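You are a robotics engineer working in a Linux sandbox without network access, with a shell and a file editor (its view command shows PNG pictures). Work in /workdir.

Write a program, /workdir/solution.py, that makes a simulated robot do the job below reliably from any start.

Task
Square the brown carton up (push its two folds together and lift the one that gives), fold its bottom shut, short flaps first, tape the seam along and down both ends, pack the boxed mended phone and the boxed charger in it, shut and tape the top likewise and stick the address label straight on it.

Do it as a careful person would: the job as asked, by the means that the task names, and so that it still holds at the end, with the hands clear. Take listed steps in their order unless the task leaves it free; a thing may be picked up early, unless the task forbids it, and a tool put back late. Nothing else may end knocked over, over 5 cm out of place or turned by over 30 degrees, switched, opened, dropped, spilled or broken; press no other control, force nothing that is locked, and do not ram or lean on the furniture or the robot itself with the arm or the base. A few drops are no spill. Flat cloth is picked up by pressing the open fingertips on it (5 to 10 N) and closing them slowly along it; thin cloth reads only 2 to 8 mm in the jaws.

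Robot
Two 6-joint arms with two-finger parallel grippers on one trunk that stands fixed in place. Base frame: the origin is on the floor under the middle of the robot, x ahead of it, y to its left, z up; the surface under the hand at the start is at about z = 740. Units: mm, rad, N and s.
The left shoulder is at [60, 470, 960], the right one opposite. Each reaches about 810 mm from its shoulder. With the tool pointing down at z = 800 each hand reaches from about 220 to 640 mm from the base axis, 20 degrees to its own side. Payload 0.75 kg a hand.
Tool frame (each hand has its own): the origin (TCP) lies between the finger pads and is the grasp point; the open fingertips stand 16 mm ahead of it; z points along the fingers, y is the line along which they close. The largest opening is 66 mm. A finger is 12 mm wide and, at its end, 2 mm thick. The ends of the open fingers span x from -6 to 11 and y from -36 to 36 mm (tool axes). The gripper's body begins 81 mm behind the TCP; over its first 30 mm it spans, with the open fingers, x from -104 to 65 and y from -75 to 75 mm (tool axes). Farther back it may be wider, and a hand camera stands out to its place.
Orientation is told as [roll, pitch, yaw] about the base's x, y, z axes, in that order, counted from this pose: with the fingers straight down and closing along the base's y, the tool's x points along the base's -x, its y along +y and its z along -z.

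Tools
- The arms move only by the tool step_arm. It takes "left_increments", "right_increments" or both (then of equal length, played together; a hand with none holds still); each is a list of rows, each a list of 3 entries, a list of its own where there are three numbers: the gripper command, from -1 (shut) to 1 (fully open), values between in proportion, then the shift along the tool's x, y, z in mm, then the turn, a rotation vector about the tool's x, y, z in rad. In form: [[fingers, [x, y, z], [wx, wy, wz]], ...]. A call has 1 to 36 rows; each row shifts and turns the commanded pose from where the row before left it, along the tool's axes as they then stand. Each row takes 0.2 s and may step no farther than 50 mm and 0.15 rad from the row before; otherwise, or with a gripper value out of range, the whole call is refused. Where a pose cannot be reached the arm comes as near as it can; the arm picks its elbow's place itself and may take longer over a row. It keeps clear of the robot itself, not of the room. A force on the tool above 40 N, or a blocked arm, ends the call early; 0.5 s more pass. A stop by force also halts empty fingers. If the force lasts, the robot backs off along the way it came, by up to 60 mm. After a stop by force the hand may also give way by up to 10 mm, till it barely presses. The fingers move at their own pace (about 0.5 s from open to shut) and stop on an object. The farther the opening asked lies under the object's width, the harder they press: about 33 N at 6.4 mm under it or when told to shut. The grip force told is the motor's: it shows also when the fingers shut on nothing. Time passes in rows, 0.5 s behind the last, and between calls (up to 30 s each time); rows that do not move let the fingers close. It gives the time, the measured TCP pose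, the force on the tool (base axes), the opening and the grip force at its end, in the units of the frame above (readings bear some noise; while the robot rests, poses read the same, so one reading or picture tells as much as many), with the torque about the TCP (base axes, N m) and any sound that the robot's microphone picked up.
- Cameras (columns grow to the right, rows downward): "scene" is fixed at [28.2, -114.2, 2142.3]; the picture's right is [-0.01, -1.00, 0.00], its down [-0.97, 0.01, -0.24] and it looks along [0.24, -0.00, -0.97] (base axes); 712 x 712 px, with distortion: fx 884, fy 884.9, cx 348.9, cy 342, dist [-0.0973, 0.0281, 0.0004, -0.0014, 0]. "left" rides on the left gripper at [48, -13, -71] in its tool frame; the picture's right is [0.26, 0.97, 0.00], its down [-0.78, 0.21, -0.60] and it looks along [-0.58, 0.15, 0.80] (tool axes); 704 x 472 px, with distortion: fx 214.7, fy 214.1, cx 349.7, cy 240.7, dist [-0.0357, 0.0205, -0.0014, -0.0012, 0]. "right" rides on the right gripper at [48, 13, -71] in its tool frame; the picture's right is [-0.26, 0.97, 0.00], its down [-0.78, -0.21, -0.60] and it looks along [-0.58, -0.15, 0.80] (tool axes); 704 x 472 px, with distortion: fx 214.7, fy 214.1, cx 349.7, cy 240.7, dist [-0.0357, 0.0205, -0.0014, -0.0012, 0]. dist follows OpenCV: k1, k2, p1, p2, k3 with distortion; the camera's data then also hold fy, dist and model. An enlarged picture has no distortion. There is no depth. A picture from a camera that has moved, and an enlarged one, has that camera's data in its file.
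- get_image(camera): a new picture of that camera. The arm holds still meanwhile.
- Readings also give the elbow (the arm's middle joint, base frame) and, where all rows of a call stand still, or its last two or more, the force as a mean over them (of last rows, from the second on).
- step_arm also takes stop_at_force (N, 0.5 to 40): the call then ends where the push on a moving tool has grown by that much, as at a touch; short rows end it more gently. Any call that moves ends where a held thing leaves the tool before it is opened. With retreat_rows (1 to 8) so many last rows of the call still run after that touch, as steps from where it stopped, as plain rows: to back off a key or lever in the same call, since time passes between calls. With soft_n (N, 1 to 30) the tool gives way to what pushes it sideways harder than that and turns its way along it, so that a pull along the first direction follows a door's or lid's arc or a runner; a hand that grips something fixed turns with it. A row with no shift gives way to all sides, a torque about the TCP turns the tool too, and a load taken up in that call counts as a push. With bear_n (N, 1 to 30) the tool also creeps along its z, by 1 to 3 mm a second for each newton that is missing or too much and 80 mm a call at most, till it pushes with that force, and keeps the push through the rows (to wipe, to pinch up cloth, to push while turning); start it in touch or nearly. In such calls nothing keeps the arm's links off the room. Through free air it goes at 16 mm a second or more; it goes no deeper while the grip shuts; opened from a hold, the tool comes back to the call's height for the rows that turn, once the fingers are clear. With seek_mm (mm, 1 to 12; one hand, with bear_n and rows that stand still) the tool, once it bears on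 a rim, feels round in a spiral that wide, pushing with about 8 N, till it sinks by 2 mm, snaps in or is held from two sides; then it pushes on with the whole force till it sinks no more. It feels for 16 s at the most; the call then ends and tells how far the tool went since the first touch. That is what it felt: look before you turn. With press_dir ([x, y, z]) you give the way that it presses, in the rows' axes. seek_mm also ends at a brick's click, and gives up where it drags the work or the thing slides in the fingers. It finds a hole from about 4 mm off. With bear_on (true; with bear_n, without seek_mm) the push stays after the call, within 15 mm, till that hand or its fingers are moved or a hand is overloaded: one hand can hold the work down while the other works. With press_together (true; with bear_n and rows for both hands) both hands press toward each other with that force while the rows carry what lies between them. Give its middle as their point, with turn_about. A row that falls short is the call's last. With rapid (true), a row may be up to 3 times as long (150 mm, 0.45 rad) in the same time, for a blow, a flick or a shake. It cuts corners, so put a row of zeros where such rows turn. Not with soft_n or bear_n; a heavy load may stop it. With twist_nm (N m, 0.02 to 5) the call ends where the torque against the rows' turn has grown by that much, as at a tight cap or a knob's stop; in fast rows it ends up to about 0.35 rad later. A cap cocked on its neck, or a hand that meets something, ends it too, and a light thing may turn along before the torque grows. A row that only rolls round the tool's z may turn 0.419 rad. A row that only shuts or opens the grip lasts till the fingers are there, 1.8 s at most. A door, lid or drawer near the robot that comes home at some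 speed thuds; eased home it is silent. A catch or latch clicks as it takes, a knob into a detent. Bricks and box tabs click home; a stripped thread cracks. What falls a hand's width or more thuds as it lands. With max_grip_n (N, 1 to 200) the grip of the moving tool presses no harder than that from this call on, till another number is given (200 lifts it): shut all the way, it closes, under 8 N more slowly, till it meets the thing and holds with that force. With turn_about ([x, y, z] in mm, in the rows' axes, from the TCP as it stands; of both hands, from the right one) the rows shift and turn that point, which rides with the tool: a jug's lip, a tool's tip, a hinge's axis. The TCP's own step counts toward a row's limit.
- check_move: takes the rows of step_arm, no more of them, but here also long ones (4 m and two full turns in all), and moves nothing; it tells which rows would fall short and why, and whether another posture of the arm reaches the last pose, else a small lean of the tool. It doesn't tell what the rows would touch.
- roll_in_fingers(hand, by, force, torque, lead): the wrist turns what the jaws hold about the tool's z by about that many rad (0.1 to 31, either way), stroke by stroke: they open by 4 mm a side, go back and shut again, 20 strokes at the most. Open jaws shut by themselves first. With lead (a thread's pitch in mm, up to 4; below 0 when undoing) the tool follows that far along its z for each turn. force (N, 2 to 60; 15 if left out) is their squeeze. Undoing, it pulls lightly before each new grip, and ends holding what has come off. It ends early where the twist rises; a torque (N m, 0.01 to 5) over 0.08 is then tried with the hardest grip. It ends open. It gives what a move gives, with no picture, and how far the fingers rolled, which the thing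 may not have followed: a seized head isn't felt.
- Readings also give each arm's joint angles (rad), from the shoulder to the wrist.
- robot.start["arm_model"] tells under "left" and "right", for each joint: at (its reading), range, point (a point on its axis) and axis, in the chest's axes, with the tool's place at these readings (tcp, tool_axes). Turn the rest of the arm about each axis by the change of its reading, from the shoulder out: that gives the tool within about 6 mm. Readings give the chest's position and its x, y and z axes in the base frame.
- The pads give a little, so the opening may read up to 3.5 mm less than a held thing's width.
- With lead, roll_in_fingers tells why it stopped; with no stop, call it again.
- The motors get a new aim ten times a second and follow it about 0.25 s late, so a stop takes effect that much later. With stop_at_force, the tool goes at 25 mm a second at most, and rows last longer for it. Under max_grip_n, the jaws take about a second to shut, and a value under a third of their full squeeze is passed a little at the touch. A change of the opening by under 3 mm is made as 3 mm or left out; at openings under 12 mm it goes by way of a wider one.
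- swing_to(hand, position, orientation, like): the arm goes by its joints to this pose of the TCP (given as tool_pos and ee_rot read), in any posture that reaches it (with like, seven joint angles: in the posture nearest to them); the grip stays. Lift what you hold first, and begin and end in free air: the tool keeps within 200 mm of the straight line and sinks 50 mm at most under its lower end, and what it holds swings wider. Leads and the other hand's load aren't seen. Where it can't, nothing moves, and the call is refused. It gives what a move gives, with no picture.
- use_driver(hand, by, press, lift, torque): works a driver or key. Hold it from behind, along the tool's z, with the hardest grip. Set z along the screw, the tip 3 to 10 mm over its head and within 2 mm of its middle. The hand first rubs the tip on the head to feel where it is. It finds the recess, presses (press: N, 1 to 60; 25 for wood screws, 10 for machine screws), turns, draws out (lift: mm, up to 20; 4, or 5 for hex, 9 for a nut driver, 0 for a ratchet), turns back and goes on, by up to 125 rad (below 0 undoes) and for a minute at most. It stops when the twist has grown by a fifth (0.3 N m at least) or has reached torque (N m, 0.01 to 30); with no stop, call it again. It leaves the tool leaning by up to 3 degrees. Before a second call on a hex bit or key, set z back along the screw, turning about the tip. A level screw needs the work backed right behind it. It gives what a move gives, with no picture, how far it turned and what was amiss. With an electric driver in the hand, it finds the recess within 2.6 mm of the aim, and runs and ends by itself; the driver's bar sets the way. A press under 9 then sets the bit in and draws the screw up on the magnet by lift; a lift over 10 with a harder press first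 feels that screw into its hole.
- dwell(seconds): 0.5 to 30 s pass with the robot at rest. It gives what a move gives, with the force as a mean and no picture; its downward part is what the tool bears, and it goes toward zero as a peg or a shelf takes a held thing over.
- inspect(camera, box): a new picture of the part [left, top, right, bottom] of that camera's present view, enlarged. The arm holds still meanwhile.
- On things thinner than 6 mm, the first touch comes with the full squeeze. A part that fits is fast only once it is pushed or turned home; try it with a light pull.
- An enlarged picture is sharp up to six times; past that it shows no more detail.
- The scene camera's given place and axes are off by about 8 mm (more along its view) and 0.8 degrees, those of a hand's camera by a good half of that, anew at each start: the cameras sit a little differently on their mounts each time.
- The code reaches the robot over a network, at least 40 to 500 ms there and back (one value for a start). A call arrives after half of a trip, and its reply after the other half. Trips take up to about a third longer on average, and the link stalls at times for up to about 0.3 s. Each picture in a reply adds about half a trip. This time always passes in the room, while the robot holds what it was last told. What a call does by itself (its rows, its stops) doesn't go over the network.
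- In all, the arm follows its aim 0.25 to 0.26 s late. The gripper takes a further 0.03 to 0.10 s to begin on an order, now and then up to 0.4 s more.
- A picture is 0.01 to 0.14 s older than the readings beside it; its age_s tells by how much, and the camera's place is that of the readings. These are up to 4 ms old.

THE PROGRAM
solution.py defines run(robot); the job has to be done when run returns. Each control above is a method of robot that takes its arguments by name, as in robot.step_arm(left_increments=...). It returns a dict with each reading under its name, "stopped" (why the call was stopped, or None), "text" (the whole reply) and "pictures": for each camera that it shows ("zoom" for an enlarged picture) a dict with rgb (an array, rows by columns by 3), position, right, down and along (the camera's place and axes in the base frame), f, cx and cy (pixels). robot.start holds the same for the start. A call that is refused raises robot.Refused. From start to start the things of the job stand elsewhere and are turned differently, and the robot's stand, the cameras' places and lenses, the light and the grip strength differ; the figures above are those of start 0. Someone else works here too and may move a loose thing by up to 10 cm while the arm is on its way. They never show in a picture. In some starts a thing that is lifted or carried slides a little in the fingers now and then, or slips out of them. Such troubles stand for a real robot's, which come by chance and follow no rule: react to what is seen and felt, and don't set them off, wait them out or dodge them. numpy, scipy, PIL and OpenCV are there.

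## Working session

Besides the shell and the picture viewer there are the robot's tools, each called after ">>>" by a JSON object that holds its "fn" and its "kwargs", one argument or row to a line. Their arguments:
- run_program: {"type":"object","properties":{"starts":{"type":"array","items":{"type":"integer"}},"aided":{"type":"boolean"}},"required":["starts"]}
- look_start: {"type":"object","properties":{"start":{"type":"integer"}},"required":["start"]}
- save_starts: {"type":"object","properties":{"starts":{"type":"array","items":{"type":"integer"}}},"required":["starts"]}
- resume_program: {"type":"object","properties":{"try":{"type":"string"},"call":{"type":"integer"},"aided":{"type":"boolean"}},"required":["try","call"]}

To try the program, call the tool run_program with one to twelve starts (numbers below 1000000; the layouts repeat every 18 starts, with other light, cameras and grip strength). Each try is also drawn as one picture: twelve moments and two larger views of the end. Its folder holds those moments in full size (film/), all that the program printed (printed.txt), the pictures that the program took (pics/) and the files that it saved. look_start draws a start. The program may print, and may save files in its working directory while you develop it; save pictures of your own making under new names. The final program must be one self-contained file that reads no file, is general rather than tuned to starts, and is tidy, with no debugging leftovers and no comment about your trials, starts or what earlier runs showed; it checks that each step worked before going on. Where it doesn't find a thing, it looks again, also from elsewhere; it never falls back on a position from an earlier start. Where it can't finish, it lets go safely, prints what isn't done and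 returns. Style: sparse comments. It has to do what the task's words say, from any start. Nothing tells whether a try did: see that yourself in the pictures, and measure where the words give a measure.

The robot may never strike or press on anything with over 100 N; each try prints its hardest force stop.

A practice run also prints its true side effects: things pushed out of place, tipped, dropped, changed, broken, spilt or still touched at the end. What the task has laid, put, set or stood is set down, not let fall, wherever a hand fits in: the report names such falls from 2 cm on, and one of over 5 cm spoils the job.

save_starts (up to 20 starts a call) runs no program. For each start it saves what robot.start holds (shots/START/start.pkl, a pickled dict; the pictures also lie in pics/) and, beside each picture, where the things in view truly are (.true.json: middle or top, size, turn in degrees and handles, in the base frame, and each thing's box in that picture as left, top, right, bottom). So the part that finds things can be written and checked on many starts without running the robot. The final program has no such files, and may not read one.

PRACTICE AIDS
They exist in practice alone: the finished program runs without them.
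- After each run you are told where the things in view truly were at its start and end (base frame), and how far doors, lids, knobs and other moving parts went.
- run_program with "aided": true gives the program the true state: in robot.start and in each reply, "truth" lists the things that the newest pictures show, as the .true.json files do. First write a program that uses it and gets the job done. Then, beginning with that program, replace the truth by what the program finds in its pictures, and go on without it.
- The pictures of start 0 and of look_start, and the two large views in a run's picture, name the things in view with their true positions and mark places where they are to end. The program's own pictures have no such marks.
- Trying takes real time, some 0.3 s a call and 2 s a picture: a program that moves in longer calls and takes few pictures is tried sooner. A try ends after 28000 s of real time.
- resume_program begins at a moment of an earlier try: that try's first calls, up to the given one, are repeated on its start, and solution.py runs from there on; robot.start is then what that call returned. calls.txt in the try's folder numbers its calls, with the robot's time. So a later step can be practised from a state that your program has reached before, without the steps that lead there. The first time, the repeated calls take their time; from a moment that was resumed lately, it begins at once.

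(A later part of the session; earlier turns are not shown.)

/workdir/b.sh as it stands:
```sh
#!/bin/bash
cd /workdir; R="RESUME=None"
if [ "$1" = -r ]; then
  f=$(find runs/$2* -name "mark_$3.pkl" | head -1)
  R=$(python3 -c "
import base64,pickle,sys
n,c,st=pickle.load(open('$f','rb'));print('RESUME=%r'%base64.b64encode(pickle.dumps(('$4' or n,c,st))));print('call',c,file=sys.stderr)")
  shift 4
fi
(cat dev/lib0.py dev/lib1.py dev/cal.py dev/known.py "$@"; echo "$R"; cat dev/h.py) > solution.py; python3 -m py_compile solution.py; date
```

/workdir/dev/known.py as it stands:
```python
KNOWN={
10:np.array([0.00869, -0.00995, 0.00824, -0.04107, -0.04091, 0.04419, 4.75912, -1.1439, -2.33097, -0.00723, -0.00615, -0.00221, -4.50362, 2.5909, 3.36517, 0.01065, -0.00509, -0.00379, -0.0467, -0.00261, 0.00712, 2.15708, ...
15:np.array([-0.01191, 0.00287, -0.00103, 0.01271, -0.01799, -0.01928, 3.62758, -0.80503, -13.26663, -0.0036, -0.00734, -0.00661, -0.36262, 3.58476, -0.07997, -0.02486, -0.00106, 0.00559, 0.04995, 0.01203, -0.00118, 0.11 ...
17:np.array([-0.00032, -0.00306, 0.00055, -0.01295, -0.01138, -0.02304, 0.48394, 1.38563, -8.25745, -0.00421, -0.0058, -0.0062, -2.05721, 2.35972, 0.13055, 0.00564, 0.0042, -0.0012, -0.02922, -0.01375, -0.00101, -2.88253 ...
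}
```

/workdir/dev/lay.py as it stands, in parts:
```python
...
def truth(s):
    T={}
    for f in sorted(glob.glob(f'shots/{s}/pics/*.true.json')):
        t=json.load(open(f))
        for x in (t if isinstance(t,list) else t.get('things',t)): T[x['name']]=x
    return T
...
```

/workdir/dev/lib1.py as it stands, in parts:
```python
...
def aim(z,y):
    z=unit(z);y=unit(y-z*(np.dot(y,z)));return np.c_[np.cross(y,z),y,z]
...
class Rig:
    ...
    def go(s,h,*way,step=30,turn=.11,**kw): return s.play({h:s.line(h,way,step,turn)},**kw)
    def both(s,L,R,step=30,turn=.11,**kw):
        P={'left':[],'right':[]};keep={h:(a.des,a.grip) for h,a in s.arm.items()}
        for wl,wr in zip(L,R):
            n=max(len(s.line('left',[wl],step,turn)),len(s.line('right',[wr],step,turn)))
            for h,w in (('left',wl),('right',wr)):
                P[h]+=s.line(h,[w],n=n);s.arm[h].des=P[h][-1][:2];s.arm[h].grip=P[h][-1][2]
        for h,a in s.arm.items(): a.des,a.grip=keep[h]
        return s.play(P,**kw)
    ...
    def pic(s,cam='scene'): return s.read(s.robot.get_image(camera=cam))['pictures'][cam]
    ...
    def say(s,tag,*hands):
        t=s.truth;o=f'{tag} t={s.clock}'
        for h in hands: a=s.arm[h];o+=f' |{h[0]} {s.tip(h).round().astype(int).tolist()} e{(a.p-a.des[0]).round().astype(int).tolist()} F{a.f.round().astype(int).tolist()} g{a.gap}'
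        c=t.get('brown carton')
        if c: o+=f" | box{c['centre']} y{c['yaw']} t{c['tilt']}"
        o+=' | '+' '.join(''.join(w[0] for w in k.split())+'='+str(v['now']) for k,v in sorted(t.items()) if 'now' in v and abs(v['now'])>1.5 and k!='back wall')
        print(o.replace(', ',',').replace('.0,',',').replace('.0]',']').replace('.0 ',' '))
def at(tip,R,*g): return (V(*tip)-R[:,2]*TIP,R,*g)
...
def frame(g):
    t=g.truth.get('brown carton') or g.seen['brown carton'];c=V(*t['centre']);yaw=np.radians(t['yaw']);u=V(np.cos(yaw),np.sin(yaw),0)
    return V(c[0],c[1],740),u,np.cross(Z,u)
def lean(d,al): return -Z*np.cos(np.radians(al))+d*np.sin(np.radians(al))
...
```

```bash
cd /workdir && cat > dev/s2.py <<'EOF'
def square(g):
    g.pic();c,u,v=frame(g);A=c-u*110;a=g.arm['right']
    def to(f,*ps,step=8,**kw):
        P=[f(*p) for p in ps];g.both([p[0] for p in P],[p[1] for p in P],step=step,**kw)
    def arc(th): t=np.radians(th);return A+u*(220+150*np.cos(t))+Z*150*np.sin(t)
    def notch(th,pre,tl,tr):
        RR=aim(lean(-u,tr),-u)
        return at(A+u*(pre*.4-2),aim(lean(u,tl),-u),-1),at(arc(th)+Z*5-u*(pre*.6-2)+RR[:,1]*33,RR,1)
    l,r=notch(2,-20,28,12)
    g.both([(l[0]+Z*100,*l[1:]),(l[0]+Z*20,*l[1:])],[(r[0]+Z*60,*r[1:]),(r[0]+Z*20,*r[1:])])
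    to(notch,(2,-20,28,12),(2,-4,28,12),step=6);to(notch,(2,14,28,12),(2,28,28,12),step=4)
    to(notch,(7,28,28,12),(14,28,28,14),(22,24,28,16),(30,20,28,16),(40,14,28,16),(50,10,30,16),(60,7,33,14),(70,6,38,12),(80,5,42,10),(88,5,45,8));g.say('88','left','right')
    def P(th,press,tr=-12):
        RR=aim(lean(-u,tr),-u);return at(arc(th)-u*67+Z*(7.2-press)-RR[:,1]*33,RR,1)
    g.go('right',P(88,3,0),P(88,7,-5),P(88,8),step=4,turn=.04);g.say('top','left','right')
    l=g.arm['left'];g.go('left',(l.des[0]-u*20+Z*5,),(l.des[0]-u*120+Z*150,));g.say('left off','right');th=88
    for m in (122,134):
        g.go('right',*[P(t,8) for t in np.linspace(th,m,10)],step=8);g.say(f'to{m}','right')
        g.go('right',*[P(t,3) for t in np.linspace(m,100,6)],step=8);g.say('  100','right')
        g.go('right',P(92,0),P(88,-15),step=5);g.say('  off','right')
        c,u,v=frame(g);A=c-u*110;th=g.truth['left wall']['now']
        g.go('right',P(th,-15),P(th,8),step=6) if m<134 else 0
    g.go('right',(a.des[0]+Z*60,))
STEPS=[square,flaps]
EOF
./b.sh -r 022 square square dev/s1.py dev/s2.py
```

```text
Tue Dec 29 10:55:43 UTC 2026call 28
```

```bash
cd /workdir && ls dev runs && cat b.sh && cat dev/h.py
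```

```text
dev:
cal.py
design.py
e1.py
e10.py
e2.py
e3.py
e4.py
e5.py
e6.py
e7.py
e8.py
e9.py
fit1.py
fit2.py
fit3.py
fit4.py
fit5.py
h.py
known.py
lay.py
lib0.py
lib1.py
off.py
s1.py
s2.py
t_cal.py
t_cal2.py

runs:
002_start3
003_start3
004_start3
004_start9
005_start0
006_start10
006_start8
007_start10
007_start8
008_start10
008_start15
008_start17
009_start17
010_start17
011_start17
012_start17
013_start17
014_start17
015_start17
016_start17
017_start17
018_start17
019_start17
020_start17
021_start17
022_start17
#!/bin/bash
cd /workdir; R="RESUME=None"
if [ "$1" = -r ]; then
  f=$(find runs/$2* -name "mark_$3.pkl" | head -1)
  R=$(python3 -c "
import base64,pickle,sys
n,c,st=pickle.load(open('$f','rb'));print('RESUME=%r'%base64.b64encode(pickle.dumps(('$4' or n,c,st))));print('call',c,file=sys.stderr)")
  shift 4
fi
(cat dev/lib0.py dev/lib1.py dev/cal.py dev/known.py "$@"; echo "$R"; cat dev/h.py) > solution.py; python3 -m py_compile solution.py; date
class Counted:
    def __init__(s,robot,n): s.r=robot;s.n=n;s.start=robot.start;s.Refused=robot.Refused
    def __getattr__(s,k):
        f=getattr(s.r,k)
        def call(**kw):
            s.n+=1;return f(**kw)
        return call
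def run(robot):
    import base64
    todo=list(STEPS)
    if RESUME:
        name,n,st=pickle.loads(base64.b64decode(RESUME));g=Rig.__new__(Rig);g.__dict__.update(st)
        g.arm={h:Arm(h) for h in SH}
        for h in SH: g.arm[h].__dict__.update(st['arm'][h])
        g.robot=Counted(robot,n);todo=todo[[f.__name__ for f in todo].index(name):] if name!='end' else AFTER
        g.pic()
    else: g=Rig(Counted(robot,0))
    def mark(name):
        st={k:v for k,v in g.__dict__.items() if k not in('robot','last','scene')};st['arm']={h:a.__dict__ for h,a in g.arm.items()}
        pickle.dump((name,g.robot.n,st),open(f'mark_{name}.pkl','wb'))
    for f in todo: mark(f.__name__);f(g)
    mark('end')
```

```bash
cd /workdir && cat dev/lib0.py dev/lib1.py
```

```text
import numpy as np, json, cv2
from scipy.spatial.transform import Rotation as Rot
R0=np.diag([-1.,1,-1])
np.set_printoptions(precision=1,suppress=True,linewidth=200)
def toR(e): return Rot.from_euler('xyz',e).as_matrix()@R0
def toE(R): return Rot.from_matrix(R@R0).as_euler('xyz')
def V(*a): return np.array(a,float)
def unit(v): return np.asarray(v,float)/np.linalg.norm(v)
def rot(axis,deg): return Rot.from_rotvec(unit(axis)*np.radians(deg)).as_matrix()
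X,Y,Z=np.eye(3)
def rv(R): return Rot.from_matrix(R).as_rotvec()
def Rx(a): c,s=np.cos(a),np.sin(a); return np.array([[1,0,0],[0,c,-s],[0,s,c]])
def Ry(a): c,s=np.cos(a),np.sin(a); return np.array([[c,0,s],[0,1,0],[-s,0,c]])
def Rz(a): c,s=np.cos(a),np.sin(a); return np.array([[c,-s,0],[s,c,0],[0,0,1]])
SH={'left':V(60,470,960),'right':V(60,-470,960)}
SG={'left':V(-1,1,1,-1,1,-1),'right':np.ones(6)}
JI=[0,1,3,4,5,6]
LO=V(-3.054,-1.815,0.035,-3.054,-1.832,-3.054);HI=V(3.054,1.221,3.106,3.054,2.199,3.054)
def fk(h,q,full=False):
    R1=Rz(q[0]);R2=R1@Ry(q[1]);e=SH[h]+R2@V(59.55,0,300);R3=R2@Ry(q[2]);w=e+R3@V(0,0,300)
    R4=R3@Rz(q[3]);R5=R4@Ry(q[4]);R=R5@Rz(q[5]);p=w+R[:,2]*199.8
    if full: return p,R,[SH[h],SH[h],e,w,w,w],[Z,R1[:,1],R1[:,1],R3[:,2],R4[:,1],R[:,2]]
    return p,R
def wrap(a): return (a+np.pi)%(2*np.pi)-np.pi
def ik(h,p,R,near):
    w=p-R[:,2]*199.8-SH[h];q0=np.arctan2(w[1],w[0]);r=np.hypot(w[0],w[1]);d=np.linalg.norm(w)
    a=np.hypot(59.55,300);off=np.arctan2(59.55,300)
    c=np.clip((d*d-a*a-300**2)/(2*a*300),-1,1);b=np.arccos(c)
    q1=np.arctan2(r,w[2])-np.arctan2(300*np.sin(b),a+300*c)-off;q2=b+off
    M=(Rz(q0)@Ry(q1+q2)).T@R
    q4=np.arccos(np.clip(M[2,2],-1,1));q3=np.arctan2(M[1,2],M[0,2]);q5=np.arctan2(M[2,1],-M[2,0])
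    out=[]
    for s in ((q3,q4,q5),(q3+np.pi,-q4,q5+np.pi)):
        q=V(q0,q1,q2,*s);q[[3,5]]=near[[3,5]]+wrap(q[[3,5]]-near[[3,5]]);out.append(q)
    return min(out,key=lambda q:np.abs(q-near).sum())
def jac(h,q):
    p,R,P,A=fk(h,q,True)
    return np.array([np.r_[np.cross(a,p-o),a] for o,a in zip(P,A)]).T
import pickle
TIP=16.0
def aim(z,y):
    z=unit(z);y=unit(y-z*(np.dot(y,z)));return np.c_[np.cross(y,z),y,z]
def gravity(h,q):
    p,R,P,A=fk(h,q,True);e,w=P[2],P[3]
    ms=[(0.8,(SH[h]+e)/2,1),(0.9,(e+w)/2,2),(0.9,w+R[:,2]*90,5)]
    return V(*[sum(m*np.cross(x-P[j],-9.81e-3*Z)@A[j] for m,x,k in ms if k>=j) for j in range(6)])
def band(h,q):
    g=gravity(h,q)
    return (V(.0036,.0154,.005,.006,.007,.005)+g*V(0,.0035,.0028,.012,.0065,0),
            V(-.0034,-.0085,-.0133,-.004,-.005,-.005)+g*V(0,.0015,.003,.011,.006,0))
def slerp(Ra,Rb,t): return Ra@Rot.from_rotvec(rv(Ra.T@Rb)*t).as_matrix()
class Arm:
    def __init__(s,h): s.h=h;s.grip=1.0;s.y=np.zeros(15);s.side=np.full(6,.5)
    def fk(s,q): p,R=fk(s.h,q+s.y[:6]);return p+s.y[12:],R
    def ik(s,p,R,near): return ik(s.h,p-s.y[12:],R,near+s.y[:6])-s.y[:6]
class Rig:
    def __init__(s,robot):
        s.robot=robot;s.seen={};s.arm={h:Arm(h) for h in SH};s.read(robot.start)
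        for a in s.arm.values():
            a.cmd=fk(a.h,a.q-np.mean(band(a.h,a.q),0)*0);a.des=(a.p,a.R);a.qd=a.q.copy()
        s.x=np.zeros(36)
    def setcal(s,x):
        s.x=x
        for h,a in s.arm.items(): a.y=x[AT[h]:][:15];a.des=a.fk(a.qd)
        s.read(s.last)
    def read(s,r):
        if 'left_tool_pos' in r:
            for h,a in s.arm.items():
                a.raw=(V(*r[h+'_tool_pos']),toR(r[h+'_ee_rot']));a.q=ik(h,*a.raw,V(*r[h+'_joint angles'])[JI]*SG[h]);a.p,a.R=a.fk(a.q)
                a.f=V(*r[h+'_contact_force']);a.gap=r[h+'_finger_gap'];a.t=V(*r[h+'_ft_torque'])
            s.clock=r['clock']
        if 'truth' in r: s.truth={t['name'].replace('brown carton ',''):t for t in r['truth']};s.seen.update(s.truth)
        if 'left_tool_pos' in r: s.last=r
        if 'scene' in r.get('pictures',{}): s.scene=r['pictures']['scene']
        return r
    def swing(s,h,p,R,like=None):
        a=s.arm[h];q=a.ik(V(*p),R,a.qd if like is None else like);pc,Rc=fk(h,q);j=np.zeros(7);j[JI]=q*SG[h]
        r=s.read(s.robot.swing_to(hand=h,position=pc.tolist(),orientation=toE(Rc).tolist(),like=j.tolist()))
        a.cmd=(pc,Rc);a.side=np.clip(.5+(q-a.qd)/.002,0,1);a.des=(V(*p),R);a.qd=q
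        if r['stopped']: print('swing stopped',r['stopped']);a.cmd=a.raw;a.des=(a.p,a.R);a.qd=a.q
        return r
    def play(s,paths,**kw):
        """paths: hand -> list of (p,R,grip), one for each row"""
        n=len(next(iter(paths.values())));cm={}
        for h,path in paths.items():
            a=s.arm[h];q=a.qd;side=a.side;out=[];bad=None
            for p,R,g in path:
                qn=a.ik(p,R,q)
                if np.linalg.norm(a.fk(qn)[0]-p)>1 or (qn<LO).any() or (qn>HI).any() or np.abs(qn-q).max()>.4: bad=(h,p,qn.round(2).tolist())
                neg,pos=band(h,qn)
                side=np.clip(side+(qn-q)/0.002,0,1);q=qn
                out.append((*fk(h,q-(neg+(pos-neg)*side)),g,q,side))
            cm[h]=out
            if bad: print('IK',*bad)
        for i in range(0,n,36):
            args={}
            for h in paths:
                p0,Ra=s.arm[h].cmd;rows=[];cm[h+'line']=[(p0,Ra)]
                for p,R,g,q,side in cm[h][i:i+36]:
                    d=Ra.T@(p-p0);w=rv(Ra.T@R)
                    d*=min(1,49.9/max(1e-9,np.linalg.norm(d)));w*=min(1,.1499/max(1e-9,np.linalg.norm(w)))
                    rows.append([float(g),d.tolist(),w.tolist()]);p0=p0+Ra@d;Ra=Ra@Rot.from_rotvec(w).as_matrix()
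                    cm[h+'line'].append((p0,Ra))
                args[h+'_increments']=rows
            r=s.read(s.robot.step_arm(**args,**kw))
            k=len(rows)-1
            if r['stopped']:
                import re
                m=re.search(r'row (\d+)',r['stopped'])
                if m: k=int(m.group(1))-1
                if 'stop_at_force' not in kw or 'as was asked' not in r['stopped']: print('STOP',r['stopped'])
            for h in paths:
                a=s.arm[h];line=cm[h+'line'];a.cmd=line[k+1]
                a.des=paths[h][i+k][:2];a.grip=paths[h][i+k][2];a.qd,a.side=cm[h][i+k][3:]
                if r['stopped']:
                    u=line[k+1][0]-line[k][0];t=1+(a.p-a.des[0])@u/max(u@u,1e-6) if u@u>.01 else 1
                    a.cmd=(line[k][0]+u*t,slerp(line[k][1],line[k+1][1],np.clip(t,0,1)))
                    if 'now the measured' in r['stopped']: a.cmd=fk(h,a.q-np.mean(band(h,a.q),0))
                    a.des=(a.p.copy(),a.R.copy());a.qd=a.q.copy()
            if r['stopped']: break
        return r
    def line(s,h,way,step=30,turn=.11,n=None):
        a=s.arm[h];p0,Ra=a.des;g=a.grip;out=[]
        for w in way:
            p=p0 if w[0] is None else V(*w[0]);R=Ra if len(w)<2 or w[1] is None else w[1]
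            if len(w)>2: g=w[2]
            k=n or max(1,int(np.ceil(max(np.linalg.norm(p-p0)/step,np.linalg.norm(rv(Ra.T@R))/turn))))
            out+=[(p0+(p-p0)*(i+1)/k,slerp(Ra,R,(i+1)/k),g) for i in range(k)];p0,Ra=p,R
        return out
    def go(s,h,*way,step=30,turn=.11,**kw): return s.play({h:s.line(h,way,step,turn)},**kw)
    def both(s,L,R,step=30,turn=.11,**kw):
        P={'left':[],'right':[]};keep={h:(a.des,a.grip) for h,a in s.arm.items()}
        for wl,wr in zip(L,R):
            n=max(len(s.line('left',[wl],step,turn)),len(s.line('right',[wr],step,turn)))
            for h,w in (('left',wl),('right',wr)):
                P[h]+=s.line(h,[w],n=n);s.arm[h].des=P[h][-1][:2];s.arm[h].grip=P[h][-1][2]
        for h,a in s.arm.items(): a.des,a.grip=keep[h]
        return s.play(P,**kw)
    def sync(s,h): a=s.arm[h];s.swing(h,*a.des)
    def trim(s,h):
        a=s.arm[h];a.cmd=(a.cmd[0]+a.p-a.des[0],a.R@a.des[1].T@a.cmd[1])
    def touch(s,h,d,force=5,step=4):
        r=s.go(h,(s.arm[h].des[0]+d,),step=step,stop_at_force=force);return bool(r['stopped'])
    def fingers(s,h,g,**kw):
        s.arm[h].grip=g;return s.read(s.robot.step_arm(**{h+'_increments':[[g,[0,0,0],[0,0,0]]]},**kw))
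    def pic(s,cam='scene'): return s.read(s.robot.get_image(camera=cam))['pictures'][cam]
    def zoom(s,c,half,cam='scene'):
        P=s.scene;d=V(*c)-P['position'];z=d@P['along']
        u,v=P['cx']+P['f']*(d@P['right'])/z,P['cy']+P['f']*(d@P['down'])/z;k=half*P['f']/z
        H,W=P['rgb'].shape[:2];k=min(k,W/2-1);u=np.clip(u,k,W-k);v=np.clip(v,k,H-k)
        return s.read(s.robot.inspect(camera=cam,box=[int(u-k),int(v-k),int(u+k),int(v+k)]))['pictures']['zoom']
    def tip(s,h): a=s.arm[h];return a.p+a.R[:,2]*TIP
    def say(s,tag,*hands):
        t=s.truth;o=f'{tag} t={s.clock}'
        for h in hands: a=s.arm[h];o+=f' |{h[0]} {s.tip(h).round().astype(int).tolist()} e{(a.p-a.des[0]).round().astype(int).tolist()} F{a.f.round().astype(int).tolist()} g{a.gap}'
        c=t.get('brown carton')
        if c: o+=f" | box{c['centre']} y{c['yaw']} t{c['tilt']}"
        o+=' | '+' '.join(''.join(w[0] for w in k.split())+'='+str(v['now']) for k,v in sorted(t.items()) if 'now' in v and abs(v['now'])>1.5 and k!='back wall')
        print(o.replace(', ',',').replace('.0,',',').replace('.0]',']').replace('.0 ',' '))
def at(tip,R,*g): return (V(*tip)-R[:,2]*TIP,R,*g)
PARK={'left':V(.55,-.8,2.0,0,1.5,0),'right':V(-.55,-.8,2.0,0,1.5,0)}
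VIEWS={'left':[[-.6,.52,.73,-.05,1.94,.54],[-.23,.25,1.87,-1.16,1.13,1.99],[.4,-.04,2.39,-.9,1.2,1.75],[.05,.24,1.79,-.88,1.35,-.54],
  [-.53,.14,2.01,-1.44,.83,-1.12],[-.61,-.03,1.85,-.93,.36,.96],[-1.38,-.25,2.2,1.13,.75,-1.13],[-1.3,-.07,2.11,.88,1.01,-2.26]],
 'right':[[1.59,-.3,2.25,-1.17,1.43,1.36],[1.32,-.03,2.39,-1.59,.45,1.5],[.73,.36,1.11,-.44,1.96,2.03],[.42,.47,1.03,.87,1.6,.73],
  [.02,.27,1.85,.93,1.29,-1.7],[-.54,.08,2.33,1.12,1.63,.23],[.6,.07,2.16,1.46,.52,.83],[-.37,-.72,2.38,1.05,1.07,.39]]}
def joint_path(h,qa,qb,n): return [h.fk(qa+(qb-qa)*(i+1)/n) for i in range(n)]
def joints(g,goal,grip=None):
    n=2
    while True:
        P={h:[g.arm[h].des]+joint_path(g.arm[h],g.arm[h].qd,V(*q),n) for h,q in goal.items()}
        if all(np.linalg.norm(a[0]-b[0])<38 and np.linalg.norm(rv(a[1].T@b[1]))<.12 for p in P.values() for a,b in zip(p[1:],p[2:])) and all(np.abs(V(*q)-g.arm[h].qd).max()/n<.14 for h,q in goal.items()): break
        n+=1
    return g.play({h:[(p,R,g.arm[h].grip if grip is None else grip) for p,R in P[h][1:]] for h in P})

def frame(g):
    t=g.truth.get('brown carton') or g.seen['brown carton'];c=V(*t['centre']);yaw=np.radians(t['yaw']);u=V(np.cos(yaw),np.sin(yaw),0)
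    return V(c[0],c[1],740),u,np.cross(Z,u)
def lean(d,al): return -Z*np.cos(np.radians(al))+d*np.sin(np.radians(al))
def drag(g,goal,gyaw):
    c,u,v=frame(g);u2=rot(Z,gyaw)@X;k=110
    R=aim(-Z,-u);R2=aim(-Z,-u2);goal=V(*goal,740)
    g.swing('right',*at(c+u*k+Z*120,R));g.go('right',at(c+u*k+Z*25,R,1));g.go('right',at(c+u*k+Z*7,R),step=5);g.say('press','right')
    g.go('right',at(goal+u2*k+Z*7,R2),step=12);g.say('dragged','right');g.go('right',at(goal+u2*k+Z*80,R2))
```

```bash
cd /workdir && cat dev/s1.py dev/s2.py
```

```text
def setup(g):
    g.setcal(KNOWN[17]);g.pic()
    for h in SH: g.sync(h)
def shove(g,name,goal):
    for attempt in range(3):
        t=g.seen[name];c=V(*t['centre']);d=rot(Z,t['yaw'])@X;n=np.cross(Z,d)
        if np.linalg.norm(c[:2]-goal)<20: return
        R=min((aim(-Z,n),aim(-Z,-n)),key=lambda R:abs(g.arm['left'].ik(c,R,V(0,0,1,0,1,0))[5]))
        c[2]+=t['size'][2]/2-8
        g.go('left',(c+Z*100,R,1));g.sync('left');g.pic('left')
        if np.linalg.norm(V(*g.seen[name]['centre'])[:2]-c[:2])>4: continue
        g.go('left',(c,),step=15);g.fingers('left',-1,max_grip_n=30)
        g.go('left',(c+Z*60,),(V(*goal,c[2]+60),aim(-Z,Y)),(V(*goal,c[2]+1),),step=20);g.fingers('left',1,max_grip_n=200);g.go('left',(g.arm['left'].des[0]+Z*100,));g.sync('left');g.pic()
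def clear(g):
    shove(g,'boxed mended phone',(275,215));shove(g,'boxed charger',(400,220))
    drag(g,(365,-120),-90)
def square(g):
    g.pic();c,u,v=frame(g);A=c-u*110
    def to(f,*ps,step=8):
        P=[f(*p) for p in ps];g.both([p[0] for p in P],[p[1] for p in P],step=step)
    def notch(th,pre,tl,tr):
        k=A+u*(220+150*np.cos(np.radians(th)))+Z*(150*np.sin(np.radians(th))+5);RR=aim(lean(-u,tr),-u)
        return at(A+u*(pre*.4-2),aim(lean(u,tl),-u),-1),at(k-u*(pre*.6-2)+RR[:,1]*33,RR,1)
    l,r=notch(2,-20,28,12)
    g.both([(l[0]+Z*100,*l[1:]),(l[0]+Z*20,*l[1:])],[(r[0]+Z*60,*r[1:]),(r[0]+Z*20,*r[1:])])
    to(notch,(2,-20,28,12),(2,-4,28,12),step=6);to(notch,(2,14,28,12),(2,28,28,12),step=4)
    to(notch,(7,28,28,12),(14,28,28,14),(22,24,28,16),(30,20,28,18),(40,14,28,20),(50,10,28,22),(60,7,30,25),(70,6,32,25),(80,5,35,25));g.say('80','left','right')
    to(notch,(70,3,35,25),(60,2,35,25),(50,0,35,25));g.say('50','left','right')
    to(notch,(40,-1,35,25),(30,-4,35,25));g.say('30','left','right')
    a=g.arm['right'];g.go('right',(a.des[0]+u*40+Z*15,));g.say('free','left','right')
    th0=g.truth['left wall']['now'];c,u,v=frame(g);A=c-u*110
    def top(th): t=np.radians(th);return A+u*(220+150*np.cos(t))+Z*(7.2+150*np.sin(t))
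    def straddle(th,pre,lift=4):
        t=np.radians(th);RR=aim(lean(-u,30),-u);z=7.2+150*np.sin(t)+lift-33
        cu,cz=220+150*np.cos(t)+3.6*np.sin(t),3.6+150*np.sin(t)-3.6*np.cos(t)
        tu=max(cu-(cz-z)*np.tan(np.radians(30)),220+3.6/np.sin(t)+(z-3.6)/np.tan(t))
        return at(A+u*(pre*.4-2),aim(lean(u,38),-u),-1),at(A+u*(tu-pre*.6)+Z*z+RR[:,1]*33,RR,1)
    to(straddle,(th0,-30,15),(th0,-20),(th0,2))
    to(straddle,*[(t,4) for t in np.linspace(th0,86,8)[1:]]);g.say('86','left','right')
    lead=g.tip('right')+a.R[:,1]*33;c,u,v=frame(g);A=c-u*110;th=g.truth['left wall']['now'];k=(top(th)-lead)@u
    def P(th,press,tr=4):
        RR=aim(lean(-u,tr),-u);return at(top(th)-u*k-Z*press-RR[:,1]*33,RR,1)
    g.go('right',P(th,4,30),P(th,4,15),P(th,4),step=4,turn=.06);g.say('top','left','right')
    l=g.arm['left'];g.go('left',(l.des[0]-u*20+Z*5,),(l.des[0]-u*120+Z*150,));g.say('left off','right')
    for m in (118,126,134):
        g.go('right',*[P(t,4) for t in np.linspace(th,m,10)],step=8);g.say(f'to{m}','right')
        g.go('right',*[P(t,1) for t in np.linspace(m,95,6)],P(92,-15),step=8);g.say('  off','right')
        c,u,v=frame(g);A=c-u*110;th=g.truth['left wall']['now']
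        g.go('right',P(th,-15),P(th,4),step=6) if m<134 else 0
    g.go('right',(a.des[0]+Z*60,))
def flaps(g):
    g.pic();c,u,v=frame(g);th=np.radians(g.truth['left wall']['now']);H=c+u*150*np.cos(th)+Z*(3.6+150*np.sin(th))-v*50.5
    g.fingers('right',-1)
    def P(a,r=45):
        t=np.radians(a);R=aim(lean(v,min(a,45)*.8),-u);return at(H+(-v*np.cos(t)-Z*np.sin(t))*r+(Z*np.cos(t)-v*np.sin(t))*5,R,-1)
    for m in (30,60,90,110):
        g.go('right',(P(0)[0]+Z*30,P(0)[1]),*[P(a) for a in range(0,m+1,10)],step=10);g.say(f'flap{m}','right')
        g.go('right',*[P(a) for a in range(m,-11,-10)],step=10);g.say('   off','right')
STEPS=[setup,clear,square,flaps]
def square(g):
    g.pic();c,u,v=frame(g);A=c-u*110;a=g.arm['right']
    def to(f,*ps,step=8,**kw):
        P=[f(*p) for p in ps];g.both([p[0] for p in P],[p[1] for p in P],step=step,**kw)
    def arc(th): t=np.radians(th);return A+u*(220+150*np.cos(t))+Z*150*np.sin(t)
    def notch(th,pre,tl,tr):
        RR=aim(lean(-u,tr),-u)
        return at(A+u*(pre*.4-2),aim(lean(u,tl),-u),-1),at(arc(th)+Z*5-u*(pre*.6-2)+RR[:,1]*33,RR,1)
    l,r=notch(2,-20,28,12)
    g.both([(l[0]+Z*100,*l[1:]),(l[0]+Z*20,*l[1:])],[(r[0]+Z*60,*r[1:]),(r[0]+Z*20,*r[1:])])
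    to(notch,(2,-20,28,12),(2,-4,28,12),step=6);to(notch,(2,14,28,12),(2,28,28,12),step=4)
    to(notch,(7,28,28,12),(14,28,28,14),(22,24,28,16),(30,20,28,16),(40,14,28,16),(50,10,30,16),(60,7,33,14),(70,6,38,12),(80,5,42,10),(88,5,45,8));g.say('88','left','right')
    def P(th,press,tr=-12):
        RR=aim(lean(-u,tr),-u);return at(arc(th)-u*67+Z*(7.2-press)-RR[:,1]*33,RR,1)
    g.go('right',P(88,3,0),P(88,7,-5),P(88,8),step=4,turn=.04);g.say('top','left','right')
    l=g.arm['left'];g.go('left',(l.des[0]-u*20+Z*5,),(l.des[0]-u*120+Z*150,));g.say('left off','right');th=88
    for m in (122,134):
        g.go('right',*[P(t,8) for t in np.linspace(th,m,10)],step=8);g.say(f'to{m}','right')
        g.go('right',*[P(t,3) for t in np.linspace(m,100,6)],step=8);g.say('  100','right')
        g.go('right',P(92,0),P(88,-15),step=5);g.say('  off','right')
        c,u,v=frame(g);A=c-u*110;th=g.truth['left wall']['now']
        g.go('right',P(th,-15),P(th,8),step=6) if m<134 else 0
    g.go('right',(a.des[0]+Z*60,))
STEPS=[square,flaps]
```

>>> {"fn": "resume_program", "kwargs": {
  "try": "022_start17",
  "call": 28,
  "aided": true
}}

```text
start 17: the program ran to its end; ended at 136 s after 26 calls; force stops 0; side effects: none; picture: runs/023_start17/film.png
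truly, at the start (base frame, mm): brown carton middle [435.0, -138.0, 742.0], turned -92.0 degrees; boxed mended phone middle [252.0, 91.0, 765.0], turned -98.0 degrees; brown carton inside top [390.0, -136.0, 818.0], turned -92.0 degrees; boxed charger middle [347.0, 77.0, 755.0], turned 167.0 degrees; address label middle [523.0, 110.0, 815.0], turned -62.0 degrees; brown carton back wall middle [430.0, -288.0, 751.0], turned to 178.0 degrees (shut 90.0, open 0.0); brown carton back bottom flap middle [341.0, -285.0, 751.0], turned to 0.0 degrees (shut 90.0, open 0.0); brown carton back top flap middle [518.0, -291.0, 751.0], turned to 0.0 degrees (shut 90.0, open 0.0); brown carton front bottom flap middle [346.0, -135.0, 742.0], turned to 0.0 degrees (shut 90.0, open 0.0); brown carton left wall middle [436.0, -103.0, 748.0], turned to 2.0 degrees (shut 90.0, open 0.0); brown carton left bottom flap middle [351.0, -100.0, 748.0], turned to 0.0 degrees (shut 90.0, open 0.0); brown carton front top flap middle [523.0, -141.0, 742.0], turned to 0.0 degrees (shut 90.0, open 0.0); brown carton left top flap middle [521.0, -106.0, 748.0], turned to 0.0 degrees (shut 90.0, open 0.0); label feeder middle [546.0, 122.0, 777.0], turned -62.0 degrees; red tape gun middle [394.0, -521.0, 769.0], turned 10.0 degrees; leaflet middle [716.0, -282.0, 873.0], turned -97.0 degrees
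truly, at the end (base frame, mm): brown carton middle [378.0, -37.0, 742.0], turned -102.0 degrees; boxed mended phone middle [273.0, 216.0, 765.0], turned 0.0 degrees; brown carton inside top [334.0, -28.0, 818.0], turned -102.0 degrees; boxed charger middle [401.0, 220.0, 755.0], turned 180.0 degrees; address label middle [524.0, 110.0, 815.0], turned -62.0 degrees; brown carton back bottom flap middle [264.0, -146.0, 819.0], turned to 1.6 degrees (shut 90.0, open 0.0); brown carton back wall middle [351.0, -164.0, 820.0], turned to 150.4 degrees (shut 90.0, open 0.0); brown carton right bottom flap middle [258.0, -192.0, 779.0], turned to -0.9 degrees (shut 90.0, open 0.0); brown carton left wall middle [388.0, 8.0, 782.0], turned to 29.6 degrees (shut 90.0, open 0.0); brown carton left bottom flap middle [304.0, 26.0, 782.0], turned to 0.0 degrees (shut 90.0, open 0.0); brown carton back top flap middle [437.0, -183.0, 820.0], turned to 0.0 degrees (shut 90.0, open 0.0); brown carton front bottom flap middle [291.0, -18.0, 742.0], turned to 0.2 degrees (shut 90.0, open 0.0); brown carton right top flap middle [424.0, -227.0, 779.0], turned to -0.0 degrees (shut 90.0, open 0.0); brown carton left top flap middle [471.0, -10.0, 782.0], turned to 0.0 degrees (shut 90.0, open 0.0); label feeder middle [546.0, 122.0, 777.0], turned -62.0 degrees; brown carton front top flap middle [465.0, -56.0, 742.0], turned to 0.0 degrees (shut 90.0, open 0.0)
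truly, parts that move: brown carton back wall turns from 90 (shut) to 0 (open) degrees: 178 at the start, 55.7 to 178 on the way, 150.4 at the end; brown carton back bottom flap turns from 90 (shut) to 0 (open) degrees: 0 at the start, 0 to 2.6 on the way, 1.6 at the end; brown carton back top flap turns from 90 (shut) to 0 (open) degrees: 0 at the start, 0 to 0 on the way, 0 at the end; brown carton front bottom flap turns from 90 (shut) to 0 (open) degrees: 0 at the start, 0 to 0.2 on the way, 0.2 at the end; brown carton left wall turns from 90 (shut) to 0 (open) degrees: 2 at the start, 2 to 124.3 on the way, 29.6 at the end; brown carton left bottom flap turns from 90 (shut) to 0 (open) degrees: 0 at the start, 0 to 0 on the way, 0 at the end; brown carton front top flap turns from 90 (shut) to 0 (open) degrees: 0 at the start, 0 to 0 on the way, 0 at the end; brown carton left top flap turns from 90 (shut) to 0 (open) degrees: 0 at the start, 0 to 0 on the way, 0 at the end
88 t=64.4 |l [377,-11,747] e[4,-2,7] F[2,-1,8] g0 |r [371,-203,900] e[1,-2,1] F[-4,-6,-1] g66 | box[373,-124,747] y-92 t2 | lw=91.0
top t=67.5 |l [377,-10,747] e[4,-1,7] F[2,0,8] g0 |r [372,-197,906] e[2,2,10] F[-4,-5,11] g65.4 | box[373,-123,745] y-92 t2 | lw=92.3
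left off t=69.9 |r [372,-197,904] e[2,3,8] F[-4,-4,9] g65.5 | box[373,-122,742] y-91 t0 | lw=90.1
to122 t=74.7 |r [372,-113,878] e[1,2,4] F[-3,-5,2] g66 | box[372,-122,742] y-91 t0 | lw=124.3
  100 t=77.7 |r [370,-166,901] e[0,2,2] F[4,6,2] g65.9 | box[371,-122,742] y-91 t0 | lw=101.3
  off t=80.5 |r [369,-200,918] e[0,0,-1] F[6,6,0] g66 | box[371,-122,742] y-91 t0 | lw=65.4
to134 t=90.8 |r [372,-92,856] e[1,1,2] F[-5,-7,0] g65.9 | box[379,-38,742] y-97 t0 | lw=42.5
  100 t=94.8 |r [371,-172,897] e[1,0,-2] F[5,6,-1] g66 | box[379,-38,742] y-97 t0 | lw=42.5
  off t=97.5 |r [371,-203,919] e[1,-1,0] F[5,6,0] g66 | box[379,-38,742] y-97 t0 | lw=42.5
flap30 t=106.4 |r [274,-136,828] e[0,0,1] F[0,1,5] g0 | box[384,-34,742] y-99 t0 | bbf=2.6 lw=31.5 rw=31.5
   off t=109.1 |r [273,-136,859] e[1,0,1] F[-4,-4,0] g0 | box[384,-34,742] y-99 t0 | bbf=1.6 lw=39.6 rw=39.6
flap60 t=113.2 |r [289,-138,810] e[0,0,1] F[-3,-4,3] g0 | box[384,-33,742] y-99 t0 | bbf=2.2 lw=22.8 rw=22.8
   off t=117 |r [272,-136,858] e[0,1,0] F[-4,-4,1] g0 | box[384,-33,742] y-99 t0 | bbf=1.6 lw=35 rw=35.0
flap90 t=121.8 |r [311,-140,801] e[0,1,1] F[-3,-5,2] g0 | box[384,-33,742] y-99 t0 | bbf=1.8 lw=19 rw=19.0
   off t=125.9 |r [273,-136,859] e[1,1,1] F[-4,-4,0] g0 | box[381,-34,742] y-100 t0 | bbf=1.6 lw=31.6 rw=31.6
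flap110 t=131 |r [327,-142,801] e[0,1,0] F[-3,-5,2] g0 | box[385,-35,742] y-100 t0 | bbf=1.6 lw=18.8 rw=18.8
   off t=135.5 |r [273,-136,858] e[1,1,0] F[-4,-5,0] g0 | box[378,-37,742] y-102 t0 | bbf=1.6 lw=29.6 rw=29.6
```

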